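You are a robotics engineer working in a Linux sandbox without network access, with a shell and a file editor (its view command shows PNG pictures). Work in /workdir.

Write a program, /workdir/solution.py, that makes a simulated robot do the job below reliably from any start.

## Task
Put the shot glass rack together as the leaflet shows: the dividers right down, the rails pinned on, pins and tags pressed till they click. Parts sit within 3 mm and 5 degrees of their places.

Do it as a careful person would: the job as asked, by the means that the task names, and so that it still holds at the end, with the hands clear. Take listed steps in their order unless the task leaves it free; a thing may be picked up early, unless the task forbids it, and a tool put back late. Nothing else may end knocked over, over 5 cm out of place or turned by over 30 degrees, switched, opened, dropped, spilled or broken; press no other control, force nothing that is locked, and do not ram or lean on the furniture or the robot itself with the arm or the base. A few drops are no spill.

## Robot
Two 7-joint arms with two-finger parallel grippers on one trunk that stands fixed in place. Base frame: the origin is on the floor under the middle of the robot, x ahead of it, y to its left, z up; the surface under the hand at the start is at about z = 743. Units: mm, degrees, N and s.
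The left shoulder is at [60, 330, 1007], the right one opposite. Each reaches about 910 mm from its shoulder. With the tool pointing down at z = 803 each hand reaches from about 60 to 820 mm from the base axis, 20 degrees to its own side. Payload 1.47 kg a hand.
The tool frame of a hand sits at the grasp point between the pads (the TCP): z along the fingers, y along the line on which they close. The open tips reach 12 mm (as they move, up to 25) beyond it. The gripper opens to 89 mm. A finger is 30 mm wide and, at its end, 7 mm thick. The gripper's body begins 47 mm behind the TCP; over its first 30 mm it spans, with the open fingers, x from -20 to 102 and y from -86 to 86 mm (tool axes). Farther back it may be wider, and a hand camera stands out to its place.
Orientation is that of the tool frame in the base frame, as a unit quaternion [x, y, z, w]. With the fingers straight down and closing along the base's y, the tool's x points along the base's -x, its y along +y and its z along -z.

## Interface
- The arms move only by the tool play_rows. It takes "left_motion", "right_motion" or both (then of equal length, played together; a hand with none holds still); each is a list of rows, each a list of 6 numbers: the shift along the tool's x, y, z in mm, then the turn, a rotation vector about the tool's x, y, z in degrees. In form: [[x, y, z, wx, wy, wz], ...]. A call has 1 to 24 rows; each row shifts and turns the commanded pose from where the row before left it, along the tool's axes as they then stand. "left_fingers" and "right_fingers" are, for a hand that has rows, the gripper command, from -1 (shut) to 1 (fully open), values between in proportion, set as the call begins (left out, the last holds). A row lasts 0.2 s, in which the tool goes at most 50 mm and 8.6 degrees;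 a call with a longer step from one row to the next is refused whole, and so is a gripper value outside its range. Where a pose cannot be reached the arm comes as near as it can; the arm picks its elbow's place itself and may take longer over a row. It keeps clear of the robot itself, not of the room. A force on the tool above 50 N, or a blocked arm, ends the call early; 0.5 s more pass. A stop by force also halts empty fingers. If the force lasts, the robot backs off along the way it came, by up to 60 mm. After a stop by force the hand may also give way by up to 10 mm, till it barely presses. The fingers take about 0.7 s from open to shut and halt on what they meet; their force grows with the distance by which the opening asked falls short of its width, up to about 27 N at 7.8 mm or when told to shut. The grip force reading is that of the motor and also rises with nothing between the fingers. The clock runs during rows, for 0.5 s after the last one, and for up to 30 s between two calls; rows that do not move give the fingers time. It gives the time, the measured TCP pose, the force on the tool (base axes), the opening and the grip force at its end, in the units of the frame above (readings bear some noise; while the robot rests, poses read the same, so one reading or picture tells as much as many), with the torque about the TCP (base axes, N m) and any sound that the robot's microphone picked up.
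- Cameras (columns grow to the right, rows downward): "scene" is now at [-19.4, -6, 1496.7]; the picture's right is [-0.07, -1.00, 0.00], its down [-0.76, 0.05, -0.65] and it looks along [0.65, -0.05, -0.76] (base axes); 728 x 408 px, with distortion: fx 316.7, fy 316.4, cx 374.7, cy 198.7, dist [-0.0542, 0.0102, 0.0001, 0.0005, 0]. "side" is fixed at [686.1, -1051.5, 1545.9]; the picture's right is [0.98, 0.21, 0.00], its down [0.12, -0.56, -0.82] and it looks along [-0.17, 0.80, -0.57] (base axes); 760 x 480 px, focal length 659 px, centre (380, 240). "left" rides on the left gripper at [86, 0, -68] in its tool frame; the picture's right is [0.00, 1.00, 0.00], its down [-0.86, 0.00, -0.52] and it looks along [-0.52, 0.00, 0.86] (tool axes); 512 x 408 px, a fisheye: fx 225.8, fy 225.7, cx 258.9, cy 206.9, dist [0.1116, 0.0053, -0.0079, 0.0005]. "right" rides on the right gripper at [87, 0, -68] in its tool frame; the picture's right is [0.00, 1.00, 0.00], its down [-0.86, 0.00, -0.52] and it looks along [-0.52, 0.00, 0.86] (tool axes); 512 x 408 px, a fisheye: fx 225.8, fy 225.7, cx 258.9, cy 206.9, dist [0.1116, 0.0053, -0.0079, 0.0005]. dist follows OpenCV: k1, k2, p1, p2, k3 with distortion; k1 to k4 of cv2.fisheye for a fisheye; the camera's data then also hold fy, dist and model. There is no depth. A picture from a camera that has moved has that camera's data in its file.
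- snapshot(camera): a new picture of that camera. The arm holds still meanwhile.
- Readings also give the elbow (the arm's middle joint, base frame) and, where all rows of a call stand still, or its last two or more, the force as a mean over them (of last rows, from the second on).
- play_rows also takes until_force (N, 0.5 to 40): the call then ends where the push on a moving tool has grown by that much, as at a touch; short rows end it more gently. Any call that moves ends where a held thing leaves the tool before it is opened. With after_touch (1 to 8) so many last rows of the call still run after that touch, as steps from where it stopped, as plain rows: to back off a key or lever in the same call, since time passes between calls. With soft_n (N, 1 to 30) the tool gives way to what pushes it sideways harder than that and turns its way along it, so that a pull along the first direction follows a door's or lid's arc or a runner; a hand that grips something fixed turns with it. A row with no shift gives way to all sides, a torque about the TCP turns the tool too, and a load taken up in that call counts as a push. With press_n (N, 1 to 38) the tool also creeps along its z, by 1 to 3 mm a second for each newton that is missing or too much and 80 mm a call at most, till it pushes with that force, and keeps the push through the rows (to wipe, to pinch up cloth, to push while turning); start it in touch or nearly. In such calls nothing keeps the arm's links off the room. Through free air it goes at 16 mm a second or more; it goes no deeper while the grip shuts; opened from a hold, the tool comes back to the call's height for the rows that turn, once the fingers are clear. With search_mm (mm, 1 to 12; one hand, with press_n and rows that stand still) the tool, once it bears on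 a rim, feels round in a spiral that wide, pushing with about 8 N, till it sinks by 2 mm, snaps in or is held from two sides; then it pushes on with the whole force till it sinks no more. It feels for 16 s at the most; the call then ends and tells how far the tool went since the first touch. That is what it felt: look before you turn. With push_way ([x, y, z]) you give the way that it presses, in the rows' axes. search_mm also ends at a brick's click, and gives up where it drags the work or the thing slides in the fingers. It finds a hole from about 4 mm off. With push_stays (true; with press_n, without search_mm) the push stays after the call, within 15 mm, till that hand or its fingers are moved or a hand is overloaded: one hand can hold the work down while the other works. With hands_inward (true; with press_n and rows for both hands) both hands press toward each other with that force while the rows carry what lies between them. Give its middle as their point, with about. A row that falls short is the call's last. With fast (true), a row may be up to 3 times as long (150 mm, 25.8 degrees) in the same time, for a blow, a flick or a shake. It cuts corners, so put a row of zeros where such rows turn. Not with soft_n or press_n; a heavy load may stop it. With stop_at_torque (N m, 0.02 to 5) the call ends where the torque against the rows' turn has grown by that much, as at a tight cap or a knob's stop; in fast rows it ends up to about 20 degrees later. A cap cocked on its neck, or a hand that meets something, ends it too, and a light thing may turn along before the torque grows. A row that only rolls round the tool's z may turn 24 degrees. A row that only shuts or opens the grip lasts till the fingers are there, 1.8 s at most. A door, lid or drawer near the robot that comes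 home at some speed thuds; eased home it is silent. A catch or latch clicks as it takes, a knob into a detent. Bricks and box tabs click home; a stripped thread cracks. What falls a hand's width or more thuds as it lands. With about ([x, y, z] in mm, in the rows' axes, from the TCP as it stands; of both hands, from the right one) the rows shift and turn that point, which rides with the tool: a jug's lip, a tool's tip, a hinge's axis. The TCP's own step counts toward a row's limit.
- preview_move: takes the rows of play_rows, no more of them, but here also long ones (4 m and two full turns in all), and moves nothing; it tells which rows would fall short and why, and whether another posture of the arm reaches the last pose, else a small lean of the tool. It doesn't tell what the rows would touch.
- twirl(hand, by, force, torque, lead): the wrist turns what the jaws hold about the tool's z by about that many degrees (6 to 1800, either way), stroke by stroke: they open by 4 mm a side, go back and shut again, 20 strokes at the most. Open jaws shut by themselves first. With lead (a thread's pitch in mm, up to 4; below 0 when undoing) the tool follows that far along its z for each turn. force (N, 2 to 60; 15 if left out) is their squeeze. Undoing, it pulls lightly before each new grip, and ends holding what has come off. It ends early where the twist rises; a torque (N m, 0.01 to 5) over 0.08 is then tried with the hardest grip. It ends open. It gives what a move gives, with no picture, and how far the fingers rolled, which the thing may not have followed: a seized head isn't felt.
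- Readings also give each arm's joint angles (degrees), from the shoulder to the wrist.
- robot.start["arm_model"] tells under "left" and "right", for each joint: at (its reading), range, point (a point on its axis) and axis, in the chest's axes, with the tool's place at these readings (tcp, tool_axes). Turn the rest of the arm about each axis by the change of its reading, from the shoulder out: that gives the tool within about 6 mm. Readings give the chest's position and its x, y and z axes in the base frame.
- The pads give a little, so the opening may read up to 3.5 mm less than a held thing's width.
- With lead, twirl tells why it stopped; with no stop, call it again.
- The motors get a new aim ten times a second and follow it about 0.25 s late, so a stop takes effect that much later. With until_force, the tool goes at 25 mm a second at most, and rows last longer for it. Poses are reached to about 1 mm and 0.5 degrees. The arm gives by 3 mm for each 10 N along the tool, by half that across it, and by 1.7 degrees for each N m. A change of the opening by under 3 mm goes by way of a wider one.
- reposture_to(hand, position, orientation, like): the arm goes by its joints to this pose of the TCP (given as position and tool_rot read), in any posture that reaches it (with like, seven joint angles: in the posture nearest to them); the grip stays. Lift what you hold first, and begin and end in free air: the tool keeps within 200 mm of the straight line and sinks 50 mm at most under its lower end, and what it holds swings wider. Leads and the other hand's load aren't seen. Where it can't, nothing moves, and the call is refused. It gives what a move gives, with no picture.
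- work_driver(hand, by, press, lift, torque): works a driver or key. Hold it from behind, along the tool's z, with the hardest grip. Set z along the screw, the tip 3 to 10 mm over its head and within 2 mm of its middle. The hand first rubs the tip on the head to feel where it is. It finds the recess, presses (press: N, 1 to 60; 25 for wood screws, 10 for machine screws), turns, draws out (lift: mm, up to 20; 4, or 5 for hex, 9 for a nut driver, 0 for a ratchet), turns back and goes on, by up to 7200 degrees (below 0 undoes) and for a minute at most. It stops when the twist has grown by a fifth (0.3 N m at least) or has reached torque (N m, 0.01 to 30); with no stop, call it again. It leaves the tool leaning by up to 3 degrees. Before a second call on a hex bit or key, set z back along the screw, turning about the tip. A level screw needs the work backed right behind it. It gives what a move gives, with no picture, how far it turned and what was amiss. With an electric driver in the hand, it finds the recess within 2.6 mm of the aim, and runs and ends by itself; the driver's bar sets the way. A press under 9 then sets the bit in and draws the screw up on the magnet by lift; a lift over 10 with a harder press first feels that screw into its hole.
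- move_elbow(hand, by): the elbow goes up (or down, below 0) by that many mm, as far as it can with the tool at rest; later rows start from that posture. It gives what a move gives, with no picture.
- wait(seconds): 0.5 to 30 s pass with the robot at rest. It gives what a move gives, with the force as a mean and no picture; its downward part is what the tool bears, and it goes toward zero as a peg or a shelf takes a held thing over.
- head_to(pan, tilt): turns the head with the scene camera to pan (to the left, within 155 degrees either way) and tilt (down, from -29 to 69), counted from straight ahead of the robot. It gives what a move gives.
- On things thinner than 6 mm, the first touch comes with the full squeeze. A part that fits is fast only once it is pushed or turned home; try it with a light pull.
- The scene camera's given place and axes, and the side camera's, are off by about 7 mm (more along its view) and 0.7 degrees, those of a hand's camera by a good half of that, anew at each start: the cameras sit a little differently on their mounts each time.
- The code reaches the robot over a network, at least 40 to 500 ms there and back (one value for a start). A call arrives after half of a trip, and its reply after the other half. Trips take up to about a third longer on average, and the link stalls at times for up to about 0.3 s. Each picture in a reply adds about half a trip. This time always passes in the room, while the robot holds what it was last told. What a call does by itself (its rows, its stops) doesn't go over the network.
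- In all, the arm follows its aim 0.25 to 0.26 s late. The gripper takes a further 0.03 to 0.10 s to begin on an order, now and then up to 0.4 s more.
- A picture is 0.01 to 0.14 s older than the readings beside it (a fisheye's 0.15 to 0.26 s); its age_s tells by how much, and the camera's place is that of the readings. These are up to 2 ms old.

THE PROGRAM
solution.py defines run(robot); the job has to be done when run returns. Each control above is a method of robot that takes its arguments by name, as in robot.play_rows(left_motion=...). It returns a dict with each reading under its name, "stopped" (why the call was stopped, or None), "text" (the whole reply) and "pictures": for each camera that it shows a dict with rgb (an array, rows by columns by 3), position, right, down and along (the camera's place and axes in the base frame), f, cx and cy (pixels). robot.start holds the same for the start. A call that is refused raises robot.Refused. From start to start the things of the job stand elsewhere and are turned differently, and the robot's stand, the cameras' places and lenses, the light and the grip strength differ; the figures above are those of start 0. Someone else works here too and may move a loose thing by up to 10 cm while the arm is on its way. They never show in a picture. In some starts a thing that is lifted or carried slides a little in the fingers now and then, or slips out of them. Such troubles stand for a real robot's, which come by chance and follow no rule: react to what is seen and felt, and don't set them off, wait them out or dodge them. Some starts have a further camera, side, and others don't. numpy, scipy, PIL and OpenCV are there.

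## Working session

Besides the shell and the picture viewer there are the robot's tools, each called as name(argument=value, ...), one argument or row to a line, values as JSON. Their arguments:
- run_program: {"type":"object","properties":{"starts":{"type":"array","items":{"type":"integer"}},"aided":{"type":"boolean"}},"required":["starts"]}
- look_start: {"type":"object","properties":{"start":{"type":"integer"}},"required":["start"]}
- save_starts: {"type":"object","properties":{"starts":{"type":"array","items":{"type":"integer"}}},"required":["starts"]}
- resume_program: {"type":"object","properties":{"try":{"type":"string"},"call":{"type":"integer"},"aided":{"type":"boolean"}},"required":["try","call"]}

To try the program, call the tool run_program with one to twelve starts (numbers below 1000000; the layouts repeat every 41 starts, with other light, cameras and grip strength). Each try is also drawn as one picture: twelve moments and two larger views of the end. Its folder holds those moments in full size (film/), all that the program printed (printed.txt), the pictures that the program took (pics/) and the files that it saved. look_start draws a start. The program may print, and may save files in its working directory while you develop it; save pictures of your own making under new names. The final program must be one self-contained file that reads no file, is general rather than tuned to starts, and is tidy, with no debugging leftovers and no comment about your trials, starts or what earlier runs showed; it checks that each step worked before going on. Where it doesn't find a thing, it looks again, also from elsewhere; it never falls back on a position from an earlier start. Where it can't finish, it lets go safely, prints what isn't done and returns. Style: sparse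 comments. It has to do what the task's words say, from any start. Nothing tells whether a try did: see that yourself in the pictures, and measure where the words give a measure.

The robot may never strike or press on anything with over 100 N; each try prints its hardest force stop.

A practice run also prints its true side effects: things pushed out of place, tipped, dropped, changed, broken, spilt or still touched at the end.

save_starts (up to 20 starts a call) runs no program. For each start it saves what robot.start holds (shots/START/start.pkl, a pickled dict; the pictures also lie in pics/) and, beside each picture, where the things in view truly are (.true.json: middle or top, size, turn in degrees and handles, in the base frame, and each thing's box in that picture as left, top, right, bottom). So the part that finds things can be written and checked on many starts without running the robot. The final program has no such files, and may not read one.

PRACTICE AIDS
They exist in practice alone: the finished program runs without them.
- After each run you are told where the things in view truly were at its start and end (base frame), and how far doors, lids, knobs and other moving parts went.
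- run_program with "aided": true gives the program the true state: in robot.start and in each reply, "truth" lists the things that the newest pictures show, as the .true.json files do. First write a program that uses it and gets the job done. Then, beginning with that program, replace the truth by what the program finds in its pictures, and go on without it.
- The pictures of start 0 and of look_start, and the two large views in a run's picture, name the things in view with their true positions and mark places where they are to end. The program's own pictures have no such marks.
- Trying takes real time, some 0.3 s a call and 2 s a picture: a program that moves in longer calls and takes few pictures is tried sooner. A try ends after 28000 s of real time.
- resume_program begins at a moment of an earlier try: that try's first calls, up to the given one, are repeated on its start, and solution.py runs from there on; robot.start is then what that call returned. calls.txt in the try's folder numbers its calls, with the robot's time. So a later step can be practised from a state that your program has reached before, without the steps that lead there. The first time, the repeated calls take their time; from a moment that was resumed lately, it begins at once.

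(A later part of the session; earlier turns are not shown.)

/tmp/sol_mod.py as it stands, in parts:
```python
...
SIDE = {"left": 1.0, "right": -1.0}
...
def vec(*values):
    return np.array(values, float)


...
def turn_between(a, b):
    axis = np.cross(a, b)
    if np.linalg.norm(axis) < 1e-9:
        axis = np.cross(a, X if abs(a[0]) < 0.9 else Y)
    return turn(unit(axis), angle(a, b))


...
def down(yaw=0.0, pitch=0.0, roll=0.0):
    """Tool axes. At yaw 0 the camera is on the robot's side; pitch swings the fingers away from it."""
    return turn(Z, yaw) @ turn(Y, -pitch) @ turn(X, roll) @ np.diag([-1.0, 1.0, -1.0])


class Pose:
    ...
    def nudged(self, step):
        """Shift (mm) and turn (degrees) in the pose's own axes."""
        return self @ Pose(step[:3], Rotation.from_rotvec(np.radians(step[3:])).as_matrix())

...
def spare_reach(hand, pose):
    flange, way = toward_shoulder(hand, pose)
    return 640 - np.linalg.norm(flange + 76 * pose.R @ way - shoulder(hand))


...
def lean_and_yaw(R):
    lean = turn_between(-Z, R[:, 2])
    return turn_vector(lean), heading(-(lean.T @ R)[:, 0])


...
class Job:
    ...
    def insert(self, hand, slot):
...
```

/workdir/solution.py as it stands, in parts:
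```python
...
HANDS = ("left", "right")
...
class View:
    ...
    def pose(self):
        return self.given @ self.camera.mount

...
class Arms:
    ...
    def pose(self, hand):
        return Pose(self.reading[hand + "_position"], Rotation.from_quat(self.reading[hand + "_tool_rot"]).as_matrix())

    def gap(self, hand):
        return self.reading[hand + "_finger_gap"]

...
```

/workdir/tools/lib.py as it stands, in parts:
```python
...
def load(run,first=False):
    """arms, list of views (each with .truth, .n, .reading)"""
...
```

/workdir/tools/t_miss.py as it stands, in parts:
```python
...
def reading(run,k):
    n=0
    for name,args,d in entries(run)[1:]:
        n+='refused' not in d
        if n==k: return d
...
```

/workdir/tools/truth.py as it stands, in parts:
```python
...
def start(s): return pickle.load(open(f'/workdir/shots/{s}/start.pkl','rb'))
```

run_program(
  starts=[135,102,136,137,138,139,140],
  aided=true,
)

```text
start 135: the program ran to its end; ended at 1113 s after 683 calls; force stops 0; side effects: none; picture: runs/029_start135/film.png
truly, at the start (base frame, mm): shot glass rack middle [599.0, 155.0, 773.0], turned 177.0 degrees; long divider middle [619.0, 295.0, 770.0], turned 0.0 degrees; long divider middle [619.0, 331.0, 770.0], turned 0.0 degrees; short divider middle [619.0, 367.0, 770.0], turned 0.0 degrees; short divider middle [603.0, 404.0, 770.0], turned 0.0 degrees; short divider middle [619.0, 439.0, 770.0], turned 0.0 degrees; top rail middle [606.0, -65.0, 749.0], turned 0.0 degrees; top rail middle [630.0, -4.0, 749.0], turned 4.0 degrees; push pin middle [589.0, -244.0, 749.0], turned 102.0 degrees; push pin middle [535.0, -184.0, 763.0], turned 49.0 degrees; push pin middle [627.0, -185.0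, 763.0], turned 165.0 degrees; push pin middle [680.0, -224.0, 752.0], turned -144.0 degrees; rack tag middle [724.0, -155.0, 759.0], turned -90.0 degrees; rack tag middle [908.0, -168.0, 752.0], turned 156.0 degrees; wide wash arm middle [504.0, -435.0, 756.0], turned -90.0 degrees; wash jet middle [574.0, -405.0, 750.0], turned -90.0 degrees
truly, at the end (base frame, mm): shot glass rack middle [364.0, -8.0, 770.0], turned 91.0 degrees; long divider middle [394.0, -8.0, 772.0], turned -89.0 degrees; long divider middle [334.0, -8.0, 772.0], turned -89.0 degrees; short divider middle [364.0, 52.0, 772.0], turned 1.0 degrees; short divider middle [365.0, -8.0, 772.0], turned 1.0 degrees; short divider middle [365.0, -68.0, 772.0], turned 1.0 degrees; top rail middle [448.0, -7.0, 806.0], turned 91.0 degrees; top rail middle [280.0, -9.0, 806.0], turned 91.0 degrees; push pin middle [279.0, 106.0, 806.0], turned 152.0 degrees; push pin middle [450.0, -122.0, 806.0], turned 140.0 degrees; push pin middle [448.0, 107.0, 806.0], turned -105.0 degrees; push pin middle [281.0, -123.0, 805.0], turned 3.0 degrees; rack tag middle [366.0, -130.0, 799.0], turned -89.0 degrees; rack tag middle [363.0, 114.0, 799.0], turned 91.0 degrees; wide wash arm middle [504.0, -435.0, 756.0], turned -90.0 degrees; wash jet middle [574.0, -405.0, 750.0], turned -90.0 degrees
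Trying again: the pin did not go in.
Trying again: the pin did not go in.
The rack is together.
END calls 683 pics 122 clock 1113 real 1580 cpu 103

start 102: the program ran to its end; ended at 972 s after 605 calls; force stops 0; side effects: none; picture: runs/029_start102/film.png
truly, at the start (base frame, mm): shot glass rack middle [629.0, 63.0, 773.0], turned -98.0 degrees; long divider middle [628.0, 245.0, 770.0], turned 0.0 degrees; long divider middle [619.0, 281.0, 770.0], turned 0.0 degrees; short divider middle [619.0, 317.0, 770.0], turned 0.0 degrees; short divider middle [619.0, 353.0, 770.0], turned 0.0 degrees; short divider middle [619.0, 389.0, 770.0], turned 0.0 degrees; top rail middle [632.0, -112.0, 749.0], turned 0.0 degrees; top rail middle [619.0, -157.0, 749.0], turned 0.0 degrees; push pin middle [437.0, -73.0, 747.0], turned -134.0 degrees; push pin middle [580.0, -234.0, 763.0], turned 5.0 degrees; push pin middle [627.0, -278.0, 749.0], turned 16.0 degrees; push pin middle [705.0, -318.0, 752.0], turned 95.0 degrees; rack tag middle [772.0, -177.0, 755.0], turned 95.0 degrees; rack tag middle [679.0, -238.0, 755.0], turned 119.0 degrees; wash jet middle [574.0, -400.0, 750.0], turned -90.0 degrees; wide wash arm middle [504.0, -485.0, 756.0], turned -90.0 degrees
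truly, at the end (base frame, mm): shot glass rack middle [362.0, -7.0, 770.0], turned -89.0 degrees; long divider middle [392.0, -6.0, 772.0], turned -89.0 degrees; long divider middle [332.0, -7.0, 772.0], turned -89.0 degrees; short divider middle [363.0, -67.0, 772.0], turned 1.0 degrees; short divider middle [362.0, -7.0, 772.0], turned 0.0 degrees; short divider middle [362.0, 53.0, 772.0], turned 1.0 degrees; top rail middle [446.0, -6.0, 806.0], turned 91.0 degrees; top rail middle [278.0, -8.0, 806.0], turned 91.0 degrees; push pin middle [279.0, -122.0, 806.0], turned 105.0 degrees; push pin middle [448.0, -120.0, 806.0], turned 95.0 degrees; push pin middle [446.0, 109.0, 806.0], turned 175.0 degrees; push pin middle [277.0, 107.0, 806.0], turned 5.0 degrees; rack tag middle [364.0, -129.0, 799.0], turned 91.0 degrees; rack tag middle [361.0, 115.0, 799.0], turned -90.0 degrees; wide wash arm middle [504.0, -485.0, 756.0], turned -90.0 degrees; wash jet middle [574.0, -455.0, 750.0], turned -90.0 degrees
The rack is together.
END calls 605 pics 109 clock 972 real 1319 cpu 61

start 136: the program ran to its end; ended at 1062 s after 668 calls; force stops 0; side effects: none; picture: runs/029_start136/film.png
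truly, at the start (base frame, mm): shot glass rack middle [696.0, -29.0, 773.0], turned 97.0 degrees; long divider middle [669.0, 145.0, 770.0], turned 0.0 degrees; long divider middle [669.0, 181.0, 770.0], turned 0.0 degrees; short divider middle [669.0, 217.0, 770.0], turned 0.0 degrees; short divider middle [668.0, 253.0, 770.0], turned 0.0 degrees; short divider middle [661.0, 289.0, 770.0], turned 0.0 degrees; top rail middle [681.0, -195.0, 749.0], turned 3.0 degrees; top rail middle [684.0, -245.0, 749.0], turned -1.0 degrees; push pin middle [579.0, -341.0, 752.0], turned 90.0 degrees; push pin middle [637.0, -353.0, 752.0], turned 110.0 degrees; push pin middle [646.0, -395.0, 749.0], turned -63.0 degrees; push pin middle [753.0, -357.0, 750.0], turned -74.0 degrees; rack tag middle [827.0, -298.0, 755.0], turned 56.0 degrees; rack tag middle [878.0, -382.0, 752.0], turned 175.0 degrees; barrel seal middle [479.0, 650.0, 753.0], turned -90.0 degrees; drip dish middle [469.0, 565.0, 751.0], turned -90.0 degrees
truly, at the end (base frame, mm): shot glass rack middle [409.0, -4.0, 770.0], turned 91.0 degrees; long divider middle [439.0, -4.0, 772.0], turned -89.0 degrees; long divider middle [379.0, -5.0, 772.0], turned -89.0 degrees; short divider middle [408.0, 55.0, 772.0], turned 1.0 degrees; short divider middle [411.0, -65.0, 772.0], turned 1.0 degrees; short divider middle [409.0, -5.0, 772.0], turned 1.0 degrees; top rail middle [493.0, -3.0, 806.0], turned 91.0 degrees; top rail middle [324.0, -6.0, 806.0], turned 91.0 degrees; push pin middle [322.0, 108.0, 806.0], turned 170.0 degrees; push pin middle [491.0, 112.0, 806.0], turned 7.0 degrees; push pin middle [496.0, -117.0, 806.0], turned -145.0 degrees; push pin middle [327.0, -121.0, 806.0], turned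 -14.0 degrees; rack tag middle [411.0, -126.0, 799.0], turned 92.0 degrees; rack tag middle [407.0, 118.0, 799.0], turned 90.0 degrees; drip dish middle [469.0, 565.0, 751.0], turned -90.0 degrees; wide wash arm middle [554.0, -585.0, 756.0], turned -90.0 degrees
Trying again: the grasp missed the rail.
The rack is together.
END calls 668 pics 121 clock 1062 real 1441 cpu 73

start 137: the program ran to its end; ended at 1061 s after 600 calls; force stops 0; side effects: none; picture: runs/029_start137/film.png
truly, at the start (base frame, mm): shot glass rack middle [654.0, 138.0, 773.0], turned -85.0 degrees; long divider middle [619.0, 295.0, 770.0], turned 0.0 degrees; long divider middle [610.0, 331.0, 770.0], turned 0.0 degrees; short divider middle [619.0, 367.0, 770.0], turned 0.0 degrees; short divider middle [619.0, 403.0, 770.0], turned 0.0 degrees; short divider middle [619.0, 439.0, 770.0], turned 0.0 degrees; top rail middle [621.0, -27.0, 749.0], turned 2.0 degrees; top rail middle [623.0, -86.0, 749.0], turned -3.0 degrees; push pin middle [509.0, -165.0, 763.0], turned -90.0 degrees; push pin middle [552.0, -237.0, 749.0], turned -71.0 degrees; push pin middle [685.0, -274.0, 752.0], turned -46.0 degrees; push pin middle [648.0, -215.0, 752.0], turned 43.0 degrees; rack tag middle [858.0, -135.0, 752.0], turned 22.0 degrees; rack tag middle [778.0, -201.0, 755.0], turned -108.0 degrees; wide wash arm middle [504.0, -435.0, 756.0], turned -90.0 degrees; wash jet middle [574.0, -405.0, 750.0], turned -90.0 degrees
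truly, at the end (base frame, mm): shot glass rack middle [363.0, -1.0, 770.0], turned -88.0 degrees; long divider middle [393.0, -1.0, 772.0], turned -88.0 degrees; long divider middle [333.0, -2.0, 772.0], turned -88.0 degrees; short divider middle [363.0, -1.0, 772.0], turned 2.0 degrees; short divider middle [365.0, -61.0, 772.0], turned 2.0 degrees; short divider middle [361.0, 59.0, 772.0], turned 1.0 degrees; top rail middle [279.0, -3.0, 806.0], turned 92.0 degrees; top rail middle [448.0, 1.0, 806.0], turned 92.0 degrees; push pin middle [451.0, -113.0, 806.0], turned 2.0 degrees; push pin middle [445.0, 116.0, 806.0], turned 172.0 degrees; push pin middle [282.0, -118.0, 806.0], turned 12.0 degrees; push pin middle [276.0, 111.0, 806.0], turned -121.0 degrees; rack tag middle [360.0, 121.0, 799.0], turned 91.0 degrees; rack tag middle [367.0, -123.0, 799.0], turned -89.0 degrees; wide wash arm middle [504.0, -435.0, 756.0], turned -90.0 degrees; wash jet middle [574.0, -405.0, 750.0], turned -90.0 degrees
Trying again: the pin slipped from the right hand.
The rack is together.
END calls 600 pics 113 clock 1061 real 1433 cpu 70

start 138: the program ran to its end; ended at 1461 s after 795 calls; force stops 0; side effects: none; picture: runs/029_start138/film.png
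truly, at the start (base frame, mm): shot glass rack middle [663.0, -11.0, 773.0], turned -176.0 degrees; long divider middle [669.0, 145.0, 770.0], turned 0.0 degrees; long divider middle [669.0, 181.0, 770.0], turned 0.0 degrees; short divider middle [669.0, 217.0, 770.0], turned 0.0 degrees; short divider middle [669.0, 253.0, 770.0], turned 0.0 degrees; short divider middle [669.0, 289.0, 770.0], turned 0.0 degrees; top rail middle [682.0, -213.0, 749.0], turned 1.0 degrees; top rail middle [672.0, -284.0, 749.0], turned -4.0 degrees; push pin middle [561.0, -345.0, 752.0], turned 82.0 degrees; push pin middle [594.0, -366.0, 750.0], turned -52.0 degrees; push pin middle [652.0, -372.0, 752.0], turned -94.0 degrees; push pin middle [758.0, -356.0, 752.0], turned -90.0 degrees; rack tag middle [863.0, -312.0, 752.0], turned -98.0 degrees; rack tag middle [807.0, -343.0, 755.0], turned 28.0 degrees; drip dish middle [469.0, 565.0, 751.0], turned -90.0 degrees; barrel seal middle [479.0, 650.0, 753.0], turned -90.0 degrees
truly, at the end (base frame, mm): shot glass rack middle [410.0, 0.0, 770.0], turned -89.0 degrees; long divider middle [440.0, 0.0, 772.0], turned -89.0 degrees; long divider middle [380.0, -1.0, 772.0], turned -89.0 degrees; short divider middle [409.0, 59.0, 772.0], turned 1.0 degrees; short divider middle [410.0, -60.0, 772.0], turned 1.0 degrees; short divider middle [410.0, -1.0, 772.0], turned 0.0 degrees; top rail middle [494.0, 0.0, 806.0], turned 90.0 degrees; top rail middle [325.0, -1.0, 806.0], turned 91.0 degrees; push pin middle [326.0, -116.0, 806.0], turned -11.0 degrees; push pin middle [493.0, 115.0, 806.0], turned -78.0 degrees; push pin middle [495.0, -114.0, 806.0], turned 173.0 degrees; push pin middle [324.0, 113.0, 806.0],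 turned -14.0 degrees; rack tag middle [411.0, -122.0, 799.0], turned -90.0 degrees; rack tag middle [409.0, 122.0, 799.0], turned 91.0 degrees; drip dish middle [469.0, 565.0, 751.0], turned -90.0 degrees; wide wash arm middle [554.0, -585.0, 756.0], turned -90.0 degrees
Trying again: the pin slipped from the right hand.
Trying again: the tag slipped from the right hand.
The rack is together.
END calls 795 pics 145 clock 1461 real 1834 cpu 81

start 139: the program ran to its end; ended at 1021 s after 627 calls; force stops 0; side effects: none; picture: runs/029_start139/film.png
truly, at the start (base frame, mm): shot glass rack middle [594.0, 20.0, 773.0], turned 26.0 degrees; long divider middle [619.0, 195.0, 770.0], turned 0.0 degrees; long divider middle [619.0, 231.0, 770.0], turned 0.0 degrees; short divider middle [619.0, 267.0, 770.0], turned 0.0 degrees; short divider middle [619.0, 303.0, 770.0], turned 0.0 degrees; short divider middle [619.0, 339.0, 770.0], turned 0.0 degrees; top rail middle [620.0, -169.0, 749.0], turned 1.0 degrees; top rail middle [619.0, -207.0, 749.0], turned 0.0 degrees; push pin middle [477.0, -276.0, 752.0], turned 168.0 degrees; push pin middle [562.0, -317.0, 752.0], turned -29.0 degrees; push pin middle [624.0, -318.0, 752.0], turned -156.0 degrees; push pin middle [673.0, -289.0, 752.0], turned 88.0 degrees; rack tag middle [801.0, -258.0, 752.0], turned 108.0 degrees; rack tag middle [739.0, -368.0, 755.0], turned -68.0 degrees; wash jet middle [574.0, -450.0, 750.0], turned -90.0 degrees; wide wash arm middle [504.0, -535.0, 756.0], turned -90.0 degrees
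truly, at the end (base frame, mm): shot glass rack middle [358.0, 2.0, 770.0], turned 91.0 degrees; long divider middle [388.0, 2.0, 772.0], turned -89.0 degrees; long divider middle [328.0, 2.0, 772.0], turned -89.0 degrees; short divider middle [357.0, 62.0, 772.0], turned 1.0 degrees; short divider middle [358.0, 2.0, 772.0], turned 1.0 degrees; short divider middle [359.0, -58.0, 772.0], turned 1.0 degrees; top rail middle [443.0, 4.0, 806.0], turned 91.0 degrees; top rail middle [274.0, 0.0, 806.0], turned 91.0 degrees; push pin middle [441.0, 118.0, 806.0], turned 179.0 degrees; push pin middle [276.0, -114.0, 806.0], turned 11.0 degrees; push pin middle [445.0, -111.0, 806.0], turned 173.0 degrees; push pin middle [272.0, 115.0, 806.0], turned -10.0 degrees; rack tag middle [356.0, 124.0, 799.0], turned 90.0 degrees; rack tag middle [361.0, -120.0, 799.0], turned -89.0 degrees; wide wash arm middle [504.0, -535.0, 756.0], turned -90.0 degrees; wash jet middle [574.0, -450.0, 750.0], turned -90.0 degrees
The rack is together.
END calls 627 pics 115 clock 1021 real 1475 cpu 99

start 140: the program ran to its end; ended at 1225 s after 679 calls; force stops 0; side effects: none; picture: runs/029_start140/film.png
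truly, at the start (base frame, mm): shot glass rack middle [652.0, -53.0, 773.0], turned -9.0 degrees; long divider middle [669.0, 95.0, 770.0], turned 0.0 degrees; long divider middle [669.0, 131.0, 770.0], turned 0.0 degrees; short divider middle [669.0, 167.0, 770.0], turned 0.0 degrees; short divider middle [669.0, 203.0, 770.0], turned 0.0 degrees; short divider middle [669.0, 239.0, 770.0], turned 0.0 degrees; top rail middle [662.0, -231.0, 749.0], turned -3.0 degrees; top rail middle [676.0, -306.0, 749.0], turned -2.0 degrees; push pin middle [556.0, -454.0, 749.0], turned -29.0 degrees; push pin middle [612.0, -404.0, 752.0], turned 105.0 degrees; push pin middle [668.0, -410.0, 752.0], turned -146.0 degrees; push pin middle [747.0, -412.0, 752.0], turned -139.0 degrees; rack tag middle [805.0, -358.0, 755.0], turned -68.0 degrees; rack tag middle [843.0, -394.0, 752.0], turned 0.0 degrees; wash jet middle [624.0, -550.0, 750.0], turned -90.0 degrees; wide wash arm middle [554.0, -635.0, 756.0], turned -90.0 degrees
truly, at the end (base frame, mm): shot glass rack middle [411.0, -7.0, 770.0], turned -89.0 degrees; long divider middle [441.0, -7.0, 772.0], turned -89.0 degrees; long divider middle [381.0, -8.0, 772.0], turned -89.0 degrees; short divider middle [410.0, 53.0, 772.0], turned 1.0 degrees; short divider middle [412.0, -68.0, 772.0], turned 1.0 degrees; short divider middle [411.0, -8.0, 772.0], turned 1.0 degrees; top rail middle [495.0, -6.0, 806.0], turned 91.0 degrees; top rail middle [326.0, -9.0, 806.0], turned 91.0 degrees; push pin middle [324.0, 106.0, 806.0], turned 97.0 degrees; push pin middle [493.0, 108.0, 806.0], turned 4.0 degrees; push pin middle [497.0, -121.0, 805.0], turned 167.0 degrees; push pin middle [328.0, -123.0, 806.0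], turned -176.0 degrees; rack tag middle [409.0, 114.0, 799.0], turned -89.0 degrees; rack tag middle [413.0, -129.0, 799.0], turned 91.0 degrees; drip dish middle [469.0, 515.0, 751.0], turned -90.0 degrees; barrel seal middle [479.0, 600.0, 753.0], turned -90.0 degrees
The rack is together.
END calls 679 pics 117 clock 1224 real 1615 cpu 69
```

```bash
cd /workdir && cp tools/final_v3.py solution.py && for d in runs/029_*; do echo $d; grep "blocked\|limit at 50" $d/debug.txt | cut -c1-200; done
```

```text
runs/029_start102
runs/029_start135
runs/029_start136
runs/029_start137
runs/029_start138
runs/029_start139
runs/029_start140
```

```bash
cd /workdir; cut -c1-110 runs/019_start102/printed.txt; cat src/*.py > /tmp/sol_mod.py && cat > tools/t_body.py <<'E'
import sys,glob; sys.path.insert(0,'/tmp')
from sol_mod import *
import pickle
np.set_printoptions(precision=0,suppress=True,linewidth=200)
for d in sorted(glob.glob(sys.argv[1])):
    try: f=open(d+'/replies.pkl','rb')
    except FileNotFoundError: continue
    n=-1; last=None; low=[]
    while True:
        try: name,args,r=pickle.load(f)
        except EOFError: break
        if 'refused' in r: continue
        n+=1
        if name=='play_rows' and 'until_force' not in args and 'press_n' not in args:
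            h='left' if 'left_motion' in args else 'right'
            P=Pose(last[h+'_position'],Rotation.from_quat(last[h+'_tool_rot']).as_matrix()); out=[]
            for row in args[h+'_motion']:
                P=P.nudged(np.array(row)); out.append(P)
            fl=np.array([p(vec(0,0,-247)) for p in out]); k=np.argmin(np.hypot(fl[:,0],fl[:,1]))
            err=np.linalg.norm(out[-1].p-r[h+'_position']); dt=r['clock']-last['clock']
            low.append(np.hypot(*fl[k,:2]))
            if err>12 or (r['stopped'] and 'block' in r['stopped']):
                print(d[5:],n,h,len(out),'err %.0f dt %.1f'%(err,dt),'flange',fl[k],'end',out[-1].p,np.array(r[h+'_joint angles']),(r['stopped'] or '')[:60])
        if 'left_position' in r: last=r
    print(d[5:],'nearest flange radius',np.sort(low)[[0,3,10,30]])
E
python tools/t_body.py 'runs/029_*'; grep -h "robot's body" runs/029_*/debug.txt | sed 's/.*preview \(left\|right\).*/\1/' | sort | uniq -c
```

```text
Trying again: the grasp missed the rail.
Trying again: the right hand was stopped on its way: stopped in row 24 (right hand): the arm was blocked (arm 
Trying again: the rail is not in its place.
Trying again: the rail is not in its place.
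Trying again: the rail is not in its place.
Trying again: the rail is not in its place.
Trying again: the rail is not in its place.
The rack is together.
029_start102 nearest flange radius [ 37. 115. 274. 303.]
029_start135 514 left 6 err 12 dt 1.8 flange [ 280. -119. 1150.] end [ 281. -121.  903.] [-79. -13. 141. 117.  10.  53. -34.] 
029_start135 nearest flange radius [ 37.  98. 219. 295.]
029_start136 nearest flange radius [ 30.  71. 245. 338.]
029_start137 nearest flange radius [ 36.  96. 202. 304.]
029_start138 414 left 6 err 12 dt 2.0 flange [ 482. -109. 1143.] end [ 491. -114.  896.] [ 76.  38. -40.  87.  26.  63. -59.] 
029_start138 725 right 24 err 21 dt 5.8 flange [ 485. -418. 1194.] end [ 498. -410.  947.] [-34.  -2.  23. 125.   5.  53. -44.] stopped in row 24 (right hand): the held thing left the tool
029_start138 nearest flange radius [ 50. 179. 295. 362.]
029_start139 nearest flange radius [ 32. 112. 207. 286.]
029_start140 nearest flange radius [ 32.  76. 264. 345.]
      5 left
      3 right
```

```bash
cd /workdir && cat > /tmp/q2.py <<'E'
import sys,glob,re; sys.path.insert(0,'/tmp')
from sol_mod import *
import pickle
np.set_printoptions(precision=0,suppress=True,linewidth=200)
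for d in sys.argv[1:]:
    fills=[(int(m.group(1)),m.group(2)) for m in re.finditer(r'\[#(\d+) .*FILL (\d+ \w+)',open(d+'/debug.txt').read())]
    f=open(d+'/replies.pkl','rb'); n=-1; last=None
    while True:
        try: name,args,r=pickle.load(f)
        except EOFError: break
        if 'refused' in r: continue
        n+=1
        if name=='play_rows' and 'until_force' not in args and 'press_n' not in args:
            h='left' if 'left_motion' in args else 'right'
            P=Pose(last[h+'_position'],Rotation.from_quat(last[h+'_tool_rot']).as_matrix()); out=[]
            for row in args[h+'_motion']:
                P=P.nudged(np.array(row)); out.append(P)
            fl=np.array([p(vec(0,0,-247)) for p in out]); k=np.argmin(fl[:,0])
            if fl[k,0]<150: print(n,[x for i,x in fills if i<=n][-1:],h,len(out),'dt %.1f'%(r['clock']-last['clock']),'min',fl[k],'end fl',fl[-1],'tcp',out[-1].p,'yaw %.0f'%lean_and_yaw(out[-1].R)[1],'elbow',np.array(r[h+'_elbow']))
        if 'left_position' in r: last=r
E
python /tmp/q2.py runs/029_start135 runs/029_start102; grep -h "robot's body" runs/029_*/debug.txt | cut -c1-190 | head -3
```

```text
121 ['0 long'] right 12 dt 3.0 min [ 117. -101. 1161.] end fl [ 117. -101. 1161.] tcp [239. -57. 951.] yaw 20 elbow [-228. -262.  968.]
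148 ['1 long'] right 24 dt 5.5 min [ 123. -111. 1164.] end fl [ 321. -341. 1216.] tcp [ 356. -328.  972.] yaw -144 elbow [-100. -327. 1259.]
154 ['1 long'] right 17 dt 4.7 min [  40.   -4. 1209.] end fl [  40.   -4. 1161.] tcp [171.  -4. 952.] yaw 0 elbow [ -86. -398. 1258.]
185 ['2 short'] right 24 dt 6.1 min [  36.   -5. 1184.] end fl [ 377. -329. 1224.] tcp [ 470. -280. 1000.] yaw -104 elbow [ -30. -358. 1288.]
312 ['6 rail'] left 17 dt 4.9 min [   2.   98. 1165.] end fl [   2.   98. 1165.] tcp [125.  53. 955.] yaw -20 elbow [ -23.  514. 1226.]
340 ['7 pin'] left 8 dt 2.4 min [  37.   74. 1169.] end fl [ 174.  -18. 1189.] tcp [297. -63. 980.] yaw -20 elbow [  28.  345. 1301.]
151 ['0 long'] right 12 dt 3.0 min [ 115. -102. 1159.] end fl [ 115. -102. 1159.] tcp [238. -57. 949.] yaw 20 elbow [-229. -261.  967.]
177 ['1 long'] right 24 dt 5.7 min [ 125. -111. 1162.] end fl [ 321. -341. 1216.] tcp [ 356. -328.  972.] yaw -144 elbow [-103. -336. 1258.]
183 ['1 long'] right 17 dt 5.0 min [  37.   -0. 1209.] end fl [  37.   -0. 1160.] tcp [168.  -0. 950.] yaw -0 elbow [ -74. -390. 1264.]
216 ['2 short'] right 11 dt 4.5 min [  62.  -25. 1163.] end fl [ 238. -209. 1134.] tcp [303. -96. 925.] yaw 60 elbow [  19. -532. 1220.]
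341 ['6 rail'] left 17 dt 5.0 min [   0.   95. 1167.] end fl [   0.   95. 1167.] tcp [123.  50. 958.] yaw -20 elbow [ -33.  513. 1224.]
368 ['7 pin'] left 11 dt 3.4 min [  48.  105. 1175.] end fl [ 396.  171. 1190.] tcp [419.  42. 981.] yaw -80 elbow [292. 509. 957.]
   . preview left hand would fall short: row 17, 18, 19 (row 17: the arm would meet the robot's body; short by 20.0 mm and 11.0 degrees; another posture of the arm reaches the last pose)
   . preview left hand would fall short: row 1, 2, 3, 4, 5, 6 (row 1: the arm would meet the robot's body; short by 19.0 mm and 7.0 degrees; another posture of the arm reaches the last pose)
   . preview left hand would fall short: row 1, 2, 3, 4, 5 (row 1: the arm would meet the robot's body; short by 34.0 mm and 0.0 degrees; another posture of the arm reaches the last pose)
```

```bash
cd /workdir && python - <<'E'
for d,lo,hi in (('028_start135',540,900),('019_start102',560,900)):
    rows=[l.split() for l in open(f'runs/{d}/calls.txt')]
    t=[float(r[1]) for r in rows]; s=''
    for i,r in enumerate(rows):
        if lo<t[i]<hi:
            dt=t[i]-t[i-1]; k=r[3]
            s+={'preview_move':'.','snapshot':'S','move_elbow':'E'}.get(k) or (' %d'%round(dt))
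            if int(r[0])%25==0: s+='\n[%s %.0fs]'%(r[0],t[i])
    print(d,s)
E
```

```text
028_start135  6 1 1 1 1 2 1 2SS
[325 552s]. 4S 2 3 2 2 1 1 2 2. 4. 5 5 2SS 6 3 1 2 5 1
[350 610s] 2SS. 3S 2 3 2 1 1 1 2 2. 5 1. 4. 4SS 4.
[375 652s]. 1SS 2 2 2 2 4 2 2SS. 3S 2 1 3 2 2 1 1 2 2
[400 690s]. 3. 5 4SS 2 3 1 2 1 1 2SS. 3. 5 1. 2. 5
[425 740s]. 1. 1SS. 4 2 2 1 2. 4S. 3S. 3S... 5
[450 789s] 1S 2 1 3 2 2 1 1 2 2. 3. 5 4SS 2 3 1 2 1 1 2
[475 830s]SS. 3 5. 5 1. 2. 5 2SS 9 1 2 2. 1. 1SS
[500 879s] 10 1 2 2.
019_start102 S
[325 560s] 2 1 3 2 2 1 2 2 2. 4. 4.... 4SS 2 2 1 2S
[350 598s]S. 3S 2 3 2 1 1 1 2 2. 4... 5 5 2SS 2 1 3
[375 644s] 2 4 1 2SS. 2S 2 3 2 1 1 1 2 2. 5 2E. 3. 2
[400 689s]. 5 1SS 2 3 2 1 1 2SS. 3. 5. 5 1SS 10 1 3
[425 738s] 2 4 1 2SS. 5S 2 1 3 3 1 1 1 2 2. 5. 2SS 2
[450 782s] 1 3 1 1 1 1 2SS. 3. 5 1. 2. 5. 1. 1SS.
[475 839s] 4 2 2 1 2. 2S. 3S. 5 3SE. 6 1S 2 3 2 1 1
[500 889s] 1 2 2. 3. 2
```

```bash
cd /workdir && cat > tools/probe_pose.py <<'E'

def run(robot):
    arms = Arms(robot)
    print(robot.start['stopped'])
    for hand in HANDS:
        p = arms.pose(hand)
        print(hand, p.p.round(), p(vec(0, 0, -247)).round(), round(lean_and_yaw(p.R)[1]), arms.reading[hand + '_joint angles'], arms.reading[hand + '_elbow'], arms.reading[hand + '_ft_force'], arms.gap(hand))
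E
cat src/*.py tools/probe_pose.py > solution.py; sed -n 423,427p runs/028_start135/calls.txt
```

```text
423 732.2 s play_rows
424 734.5 s preview_move
425 739.8 s play_rows
426 740.0 s preview_move
427 741.4 s play_rows
```

resume_program(
  try="028_start135",
  call=425,
  aided=true,
)

```text
start 135: the program ran to its end; ended at 734 s after 0 calls; force stops 0; side effects: none; picture: runs/030_start135/film.png
truly, at the start (base frame, mm): shot glass rack middle [599.0, 155.0, 773.0], turned 177.0 degrees; long divider middle [619.0, 295.0, 770.0], turned 0.0 degrees; long divider middle [619.0, 331.0, 770.0], turned 0.0 degrees; short divider middle [619.0, 367.0, 770.0], turned 0.0 degrees; short divider middle [603.0, 404.0, 770.0], turned 0.0 degrees; short divider middle [619.0, 439.0, 770.0], turned 0.0 degrees; top rail middle [606.0, -65.0, 749.0], turned 0.0 degrees; top rail middle [630.0, -4.0, 749.0], turned 4.0 degrees; push pin middle [589.0, -244.0, 749.0], turned 102.0 degrees; push pin middle [535.0, -184.0, 763.0], turned 49.0 degrees; push pin middle [627.0, -185.0, 763.0], turned 165.0 degrees; push pin middle [680.0, -224.0, 752.0], turned -144.0 degrees; rack tag middle [724.0, -155.0, 759.0], turned -90.0 degrees; rack tag middle [908.0, -168.0, 752.0], turned 156.0 degrees; wide wash arm middle [504.0, -435.0, 756.0], turned -90.0 degrees; wash jet middle [574.0, -405.0, 750.0], turned -90.0 degrees
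truly, at the end (base frame, mm): shot glass rack middle [359.0, 0.0, 770.0], turned 90.0 degrees; long divider middle [389.0, 0.0, 772.0], turned -90.0 degrees; long divider middle [330.0, 0.0, 772.0], turned -90.0 degrees; short divider middle [619.0, 367.0, 770.0], turned 0.0 degrees; short divider middle [359.0, 0.0, 772.0], turned 0.0 degrees; short divider middle [619.0, 439.0, 770.0], turned 0.0 degrees; top rail middle [448.0, 1.0, 806.0], turned 91.0 degrees; top rail middle [277.0, 0.0, 806.0], turned 91.0 degrees; push pin middle [529.0, -13.0, 761.0], turned 171.0 degrees; push pin middle [451.0, -114.0, 818.0], turned 142.0 degrees; push pin middle [627.0, -185.0, 763.0], turned 165.0 degrees; push pin middle [680.0, -224.0, 752.0], turned -144.0 degrees; rack tag middle [724.0, -155.0, 759.0], turned -90.0 degrees; rack tag middle [908.0, -168.0, 752.0], turned 156.0 degrees; wide wash arm middle [504.0, -435.0, 756.0], turned -90.0 degrees; wash jet middle [574.0, -350.0, 750.0], turned -90.0 degrees
stopped in row 24 (right hand): the arm was blocked (arm near the robot's body); the commanded pose is now the measured one
left [ 282. -115.  921.] [ 289. -113. 1168.] 92 [52.8, 8.2, 10.5, 114.9, 0.0, 57.5, -25.1] [108.7, 250.5, 1287.1] [0.5, -0.3, -0.1] 0.1
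right [ 272. -303.  982.] [ 251. -415. 1202.] 111 [-69.4, -67.1, 28.7, 155.5, 45.5, 108.8, 13.8] [-5.5, -84.3, 1165.3] [0.8, -0.1, 0.5] 88.5
```

```bash
cd /workdir && cp tools/final_v3.py solution.py
```

```text
(no output)
```

```bash
cd /workdir && cat > /tmp/q3.py <<'E'
import sys,glob,re; sys.path.insert(0,'/tmp')
from sol_mod import *
import pickle
np.set_printoptions(precision=0,suppress=True,linewidth=200)
P=Pose(vec(272,-303,982),turn_between(-Z,vec(21,112,-220))@down(111)); print('blocked spare',spare_reach('right',P))
rec=[]
for d in sorted(glob.glob('runs/029_*')+glob.glob('runs/025_*')+glob.glob('runs/018_*')+glob.glob('runs/015_*')):
    try: f=open(d+'/replies.pkl','rb'); txt=open(d+'/debug.txt').read()
    except FileNotFoundError: continue
    watch={int(m.group(1)) for m in re.finditer(r'\[#(\d+) [^\]]*\]\s+watch',txt)}
    n=-1; last=None
    while True:
        try: name,args,r=pickle.load(f)
        except Exception: break
        if 'refused' in r: continue
        n+=1
        if 'left_position' in r: last=r
        if name=='snapshot':
            h=args['camera']; P=Pose(last[h+'_position'],Rotation.from_quat(last[h+'_tool_rot']).as_matrix()); e=np.array(last[h+'_elbow'])
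            rec.append((n in watch,spare_reach(h,P),e[0],e[1]*SIDE[h],last[h+'_joint angles'][3],d[5:],n,h,P.p,lean_and_yaw(P.R)[1]))
print(len({r[5] for r in rec}),'runs')
for w in (True,False):
    a=np.array([r[1:5] for r in rec if r[0]==w])
    for lo,hi in ((0,250),(250,300),(300,340),(340,370),(370,400),(400,430),(430,500)):
        b=a[(a[:,0]>=lo)&(a[:,0]<hi)]
        if len(b): print('watch' if w else 'other',lo,hi,len(b),'elbow near mast',int(((b[:,2]<200)&(b[:,1]<80)).sum()),'J4 max',b[:,3].max())
for r in sorted(rec,key=lambda r:np.hypot(r[2]+80,r[3]))[:8]: print(r[0],np.array(r[1:5]),*r[5:9],round(r[9]))
E
python /tmp/q3.py
```

```text
blocked spare 404.4401557624883
21 runs
watch 0 250 66 elbow near mast 0 J4 max 125.8
watch 250 300 27 elbow near mast 0 J4 max 137.4
watch 300 340 31 elbow near mast 2 J4 max 148.1
watch 340 370 29 elbow near mast 5 J4 max 151.5
watch 370 400 27 elbow near mast 9 J4 max 156.5
watch 400 430 54 elbow near mast 6 J4 max 164.5
watch 430 500 15 elbow near mast 1 J4 max 170.9
other 0 250 1437 elbow near mast 26 J4 max 129.5
other 250 300 265 elbow near mast 5 J4 max 140.3
other 300 340 91 elbow near mast 3 J4 max 148.4
other 340 370 53 elbow near mast 5 J4 max 154.4
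other 370 400 53 elbow near mast 10 J4 max 160.0
other 400 430 60 elbow near mast 6 J4 max 165.2
other 430 500 17 elbow near mast 1 J4 max 170.9
True [352. -49. 100. 143.] 029_start136 252 right [390. -52. 923.] 80
False [351. -49. 100. 143.] 029_start136 261 right [390. -52. 923.] 80
True [ 351. -104.  109.  143.] 029_start139 570 left [344. -12. 935.] -80
False [ 351. -104.  109.  143.] 029_start139 578 left [344. -12. 935.] -80
True [373. -35. 109. 148.] 029_start136 193 right [ 389. -109.  920.] 80
False [373. -35. 109. 148.] 029_start136 201 right [ 389. -109.  920.] 80
True [382.  -7. 105. 150.] 029_start136 223 right [ 389. -171.  924.] 80
False [382.  -7. 105. 150.] 029_start136 234 right [ 389. -171.  924.] 80
```

```bash
cd /workdir && cmp solution.py runs/028_start135/solution.py && echo "identical to the version tried on 124-135" && python -c "import solution; print(callable(solution.run))" && grep -c "def run" solution.py && cat runs/028_start*/printed.txt | cut -c1-75 | sort | uniq -c | sort -rn
```

```text
identical to the version tried on 124-135
True
1
     12 The rack is together.
      5 Trying again: the pin did not go in.
      4 Trying again: the long divider did not go in.
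      3 Trying again: the rail is not in its place.
      2 Trying again: the pin slipped from the right hand.
      2 Trying again: the pin in the left hand is not clear.
      1 Trying again: the short divider did not go in.
      1 Trying again: the right hand was stopped on its way: stopped in row 24 (rig
      1 Trying again: the right hand finds no way to where it is needed.
      1 Trying again: the right hand does not get to its place.
      1 Trying again: the left hand does not get to its place.
      1 Trying again: the grasp missed the tag.
      1 Trying again: the grasp missed the long divider.
```

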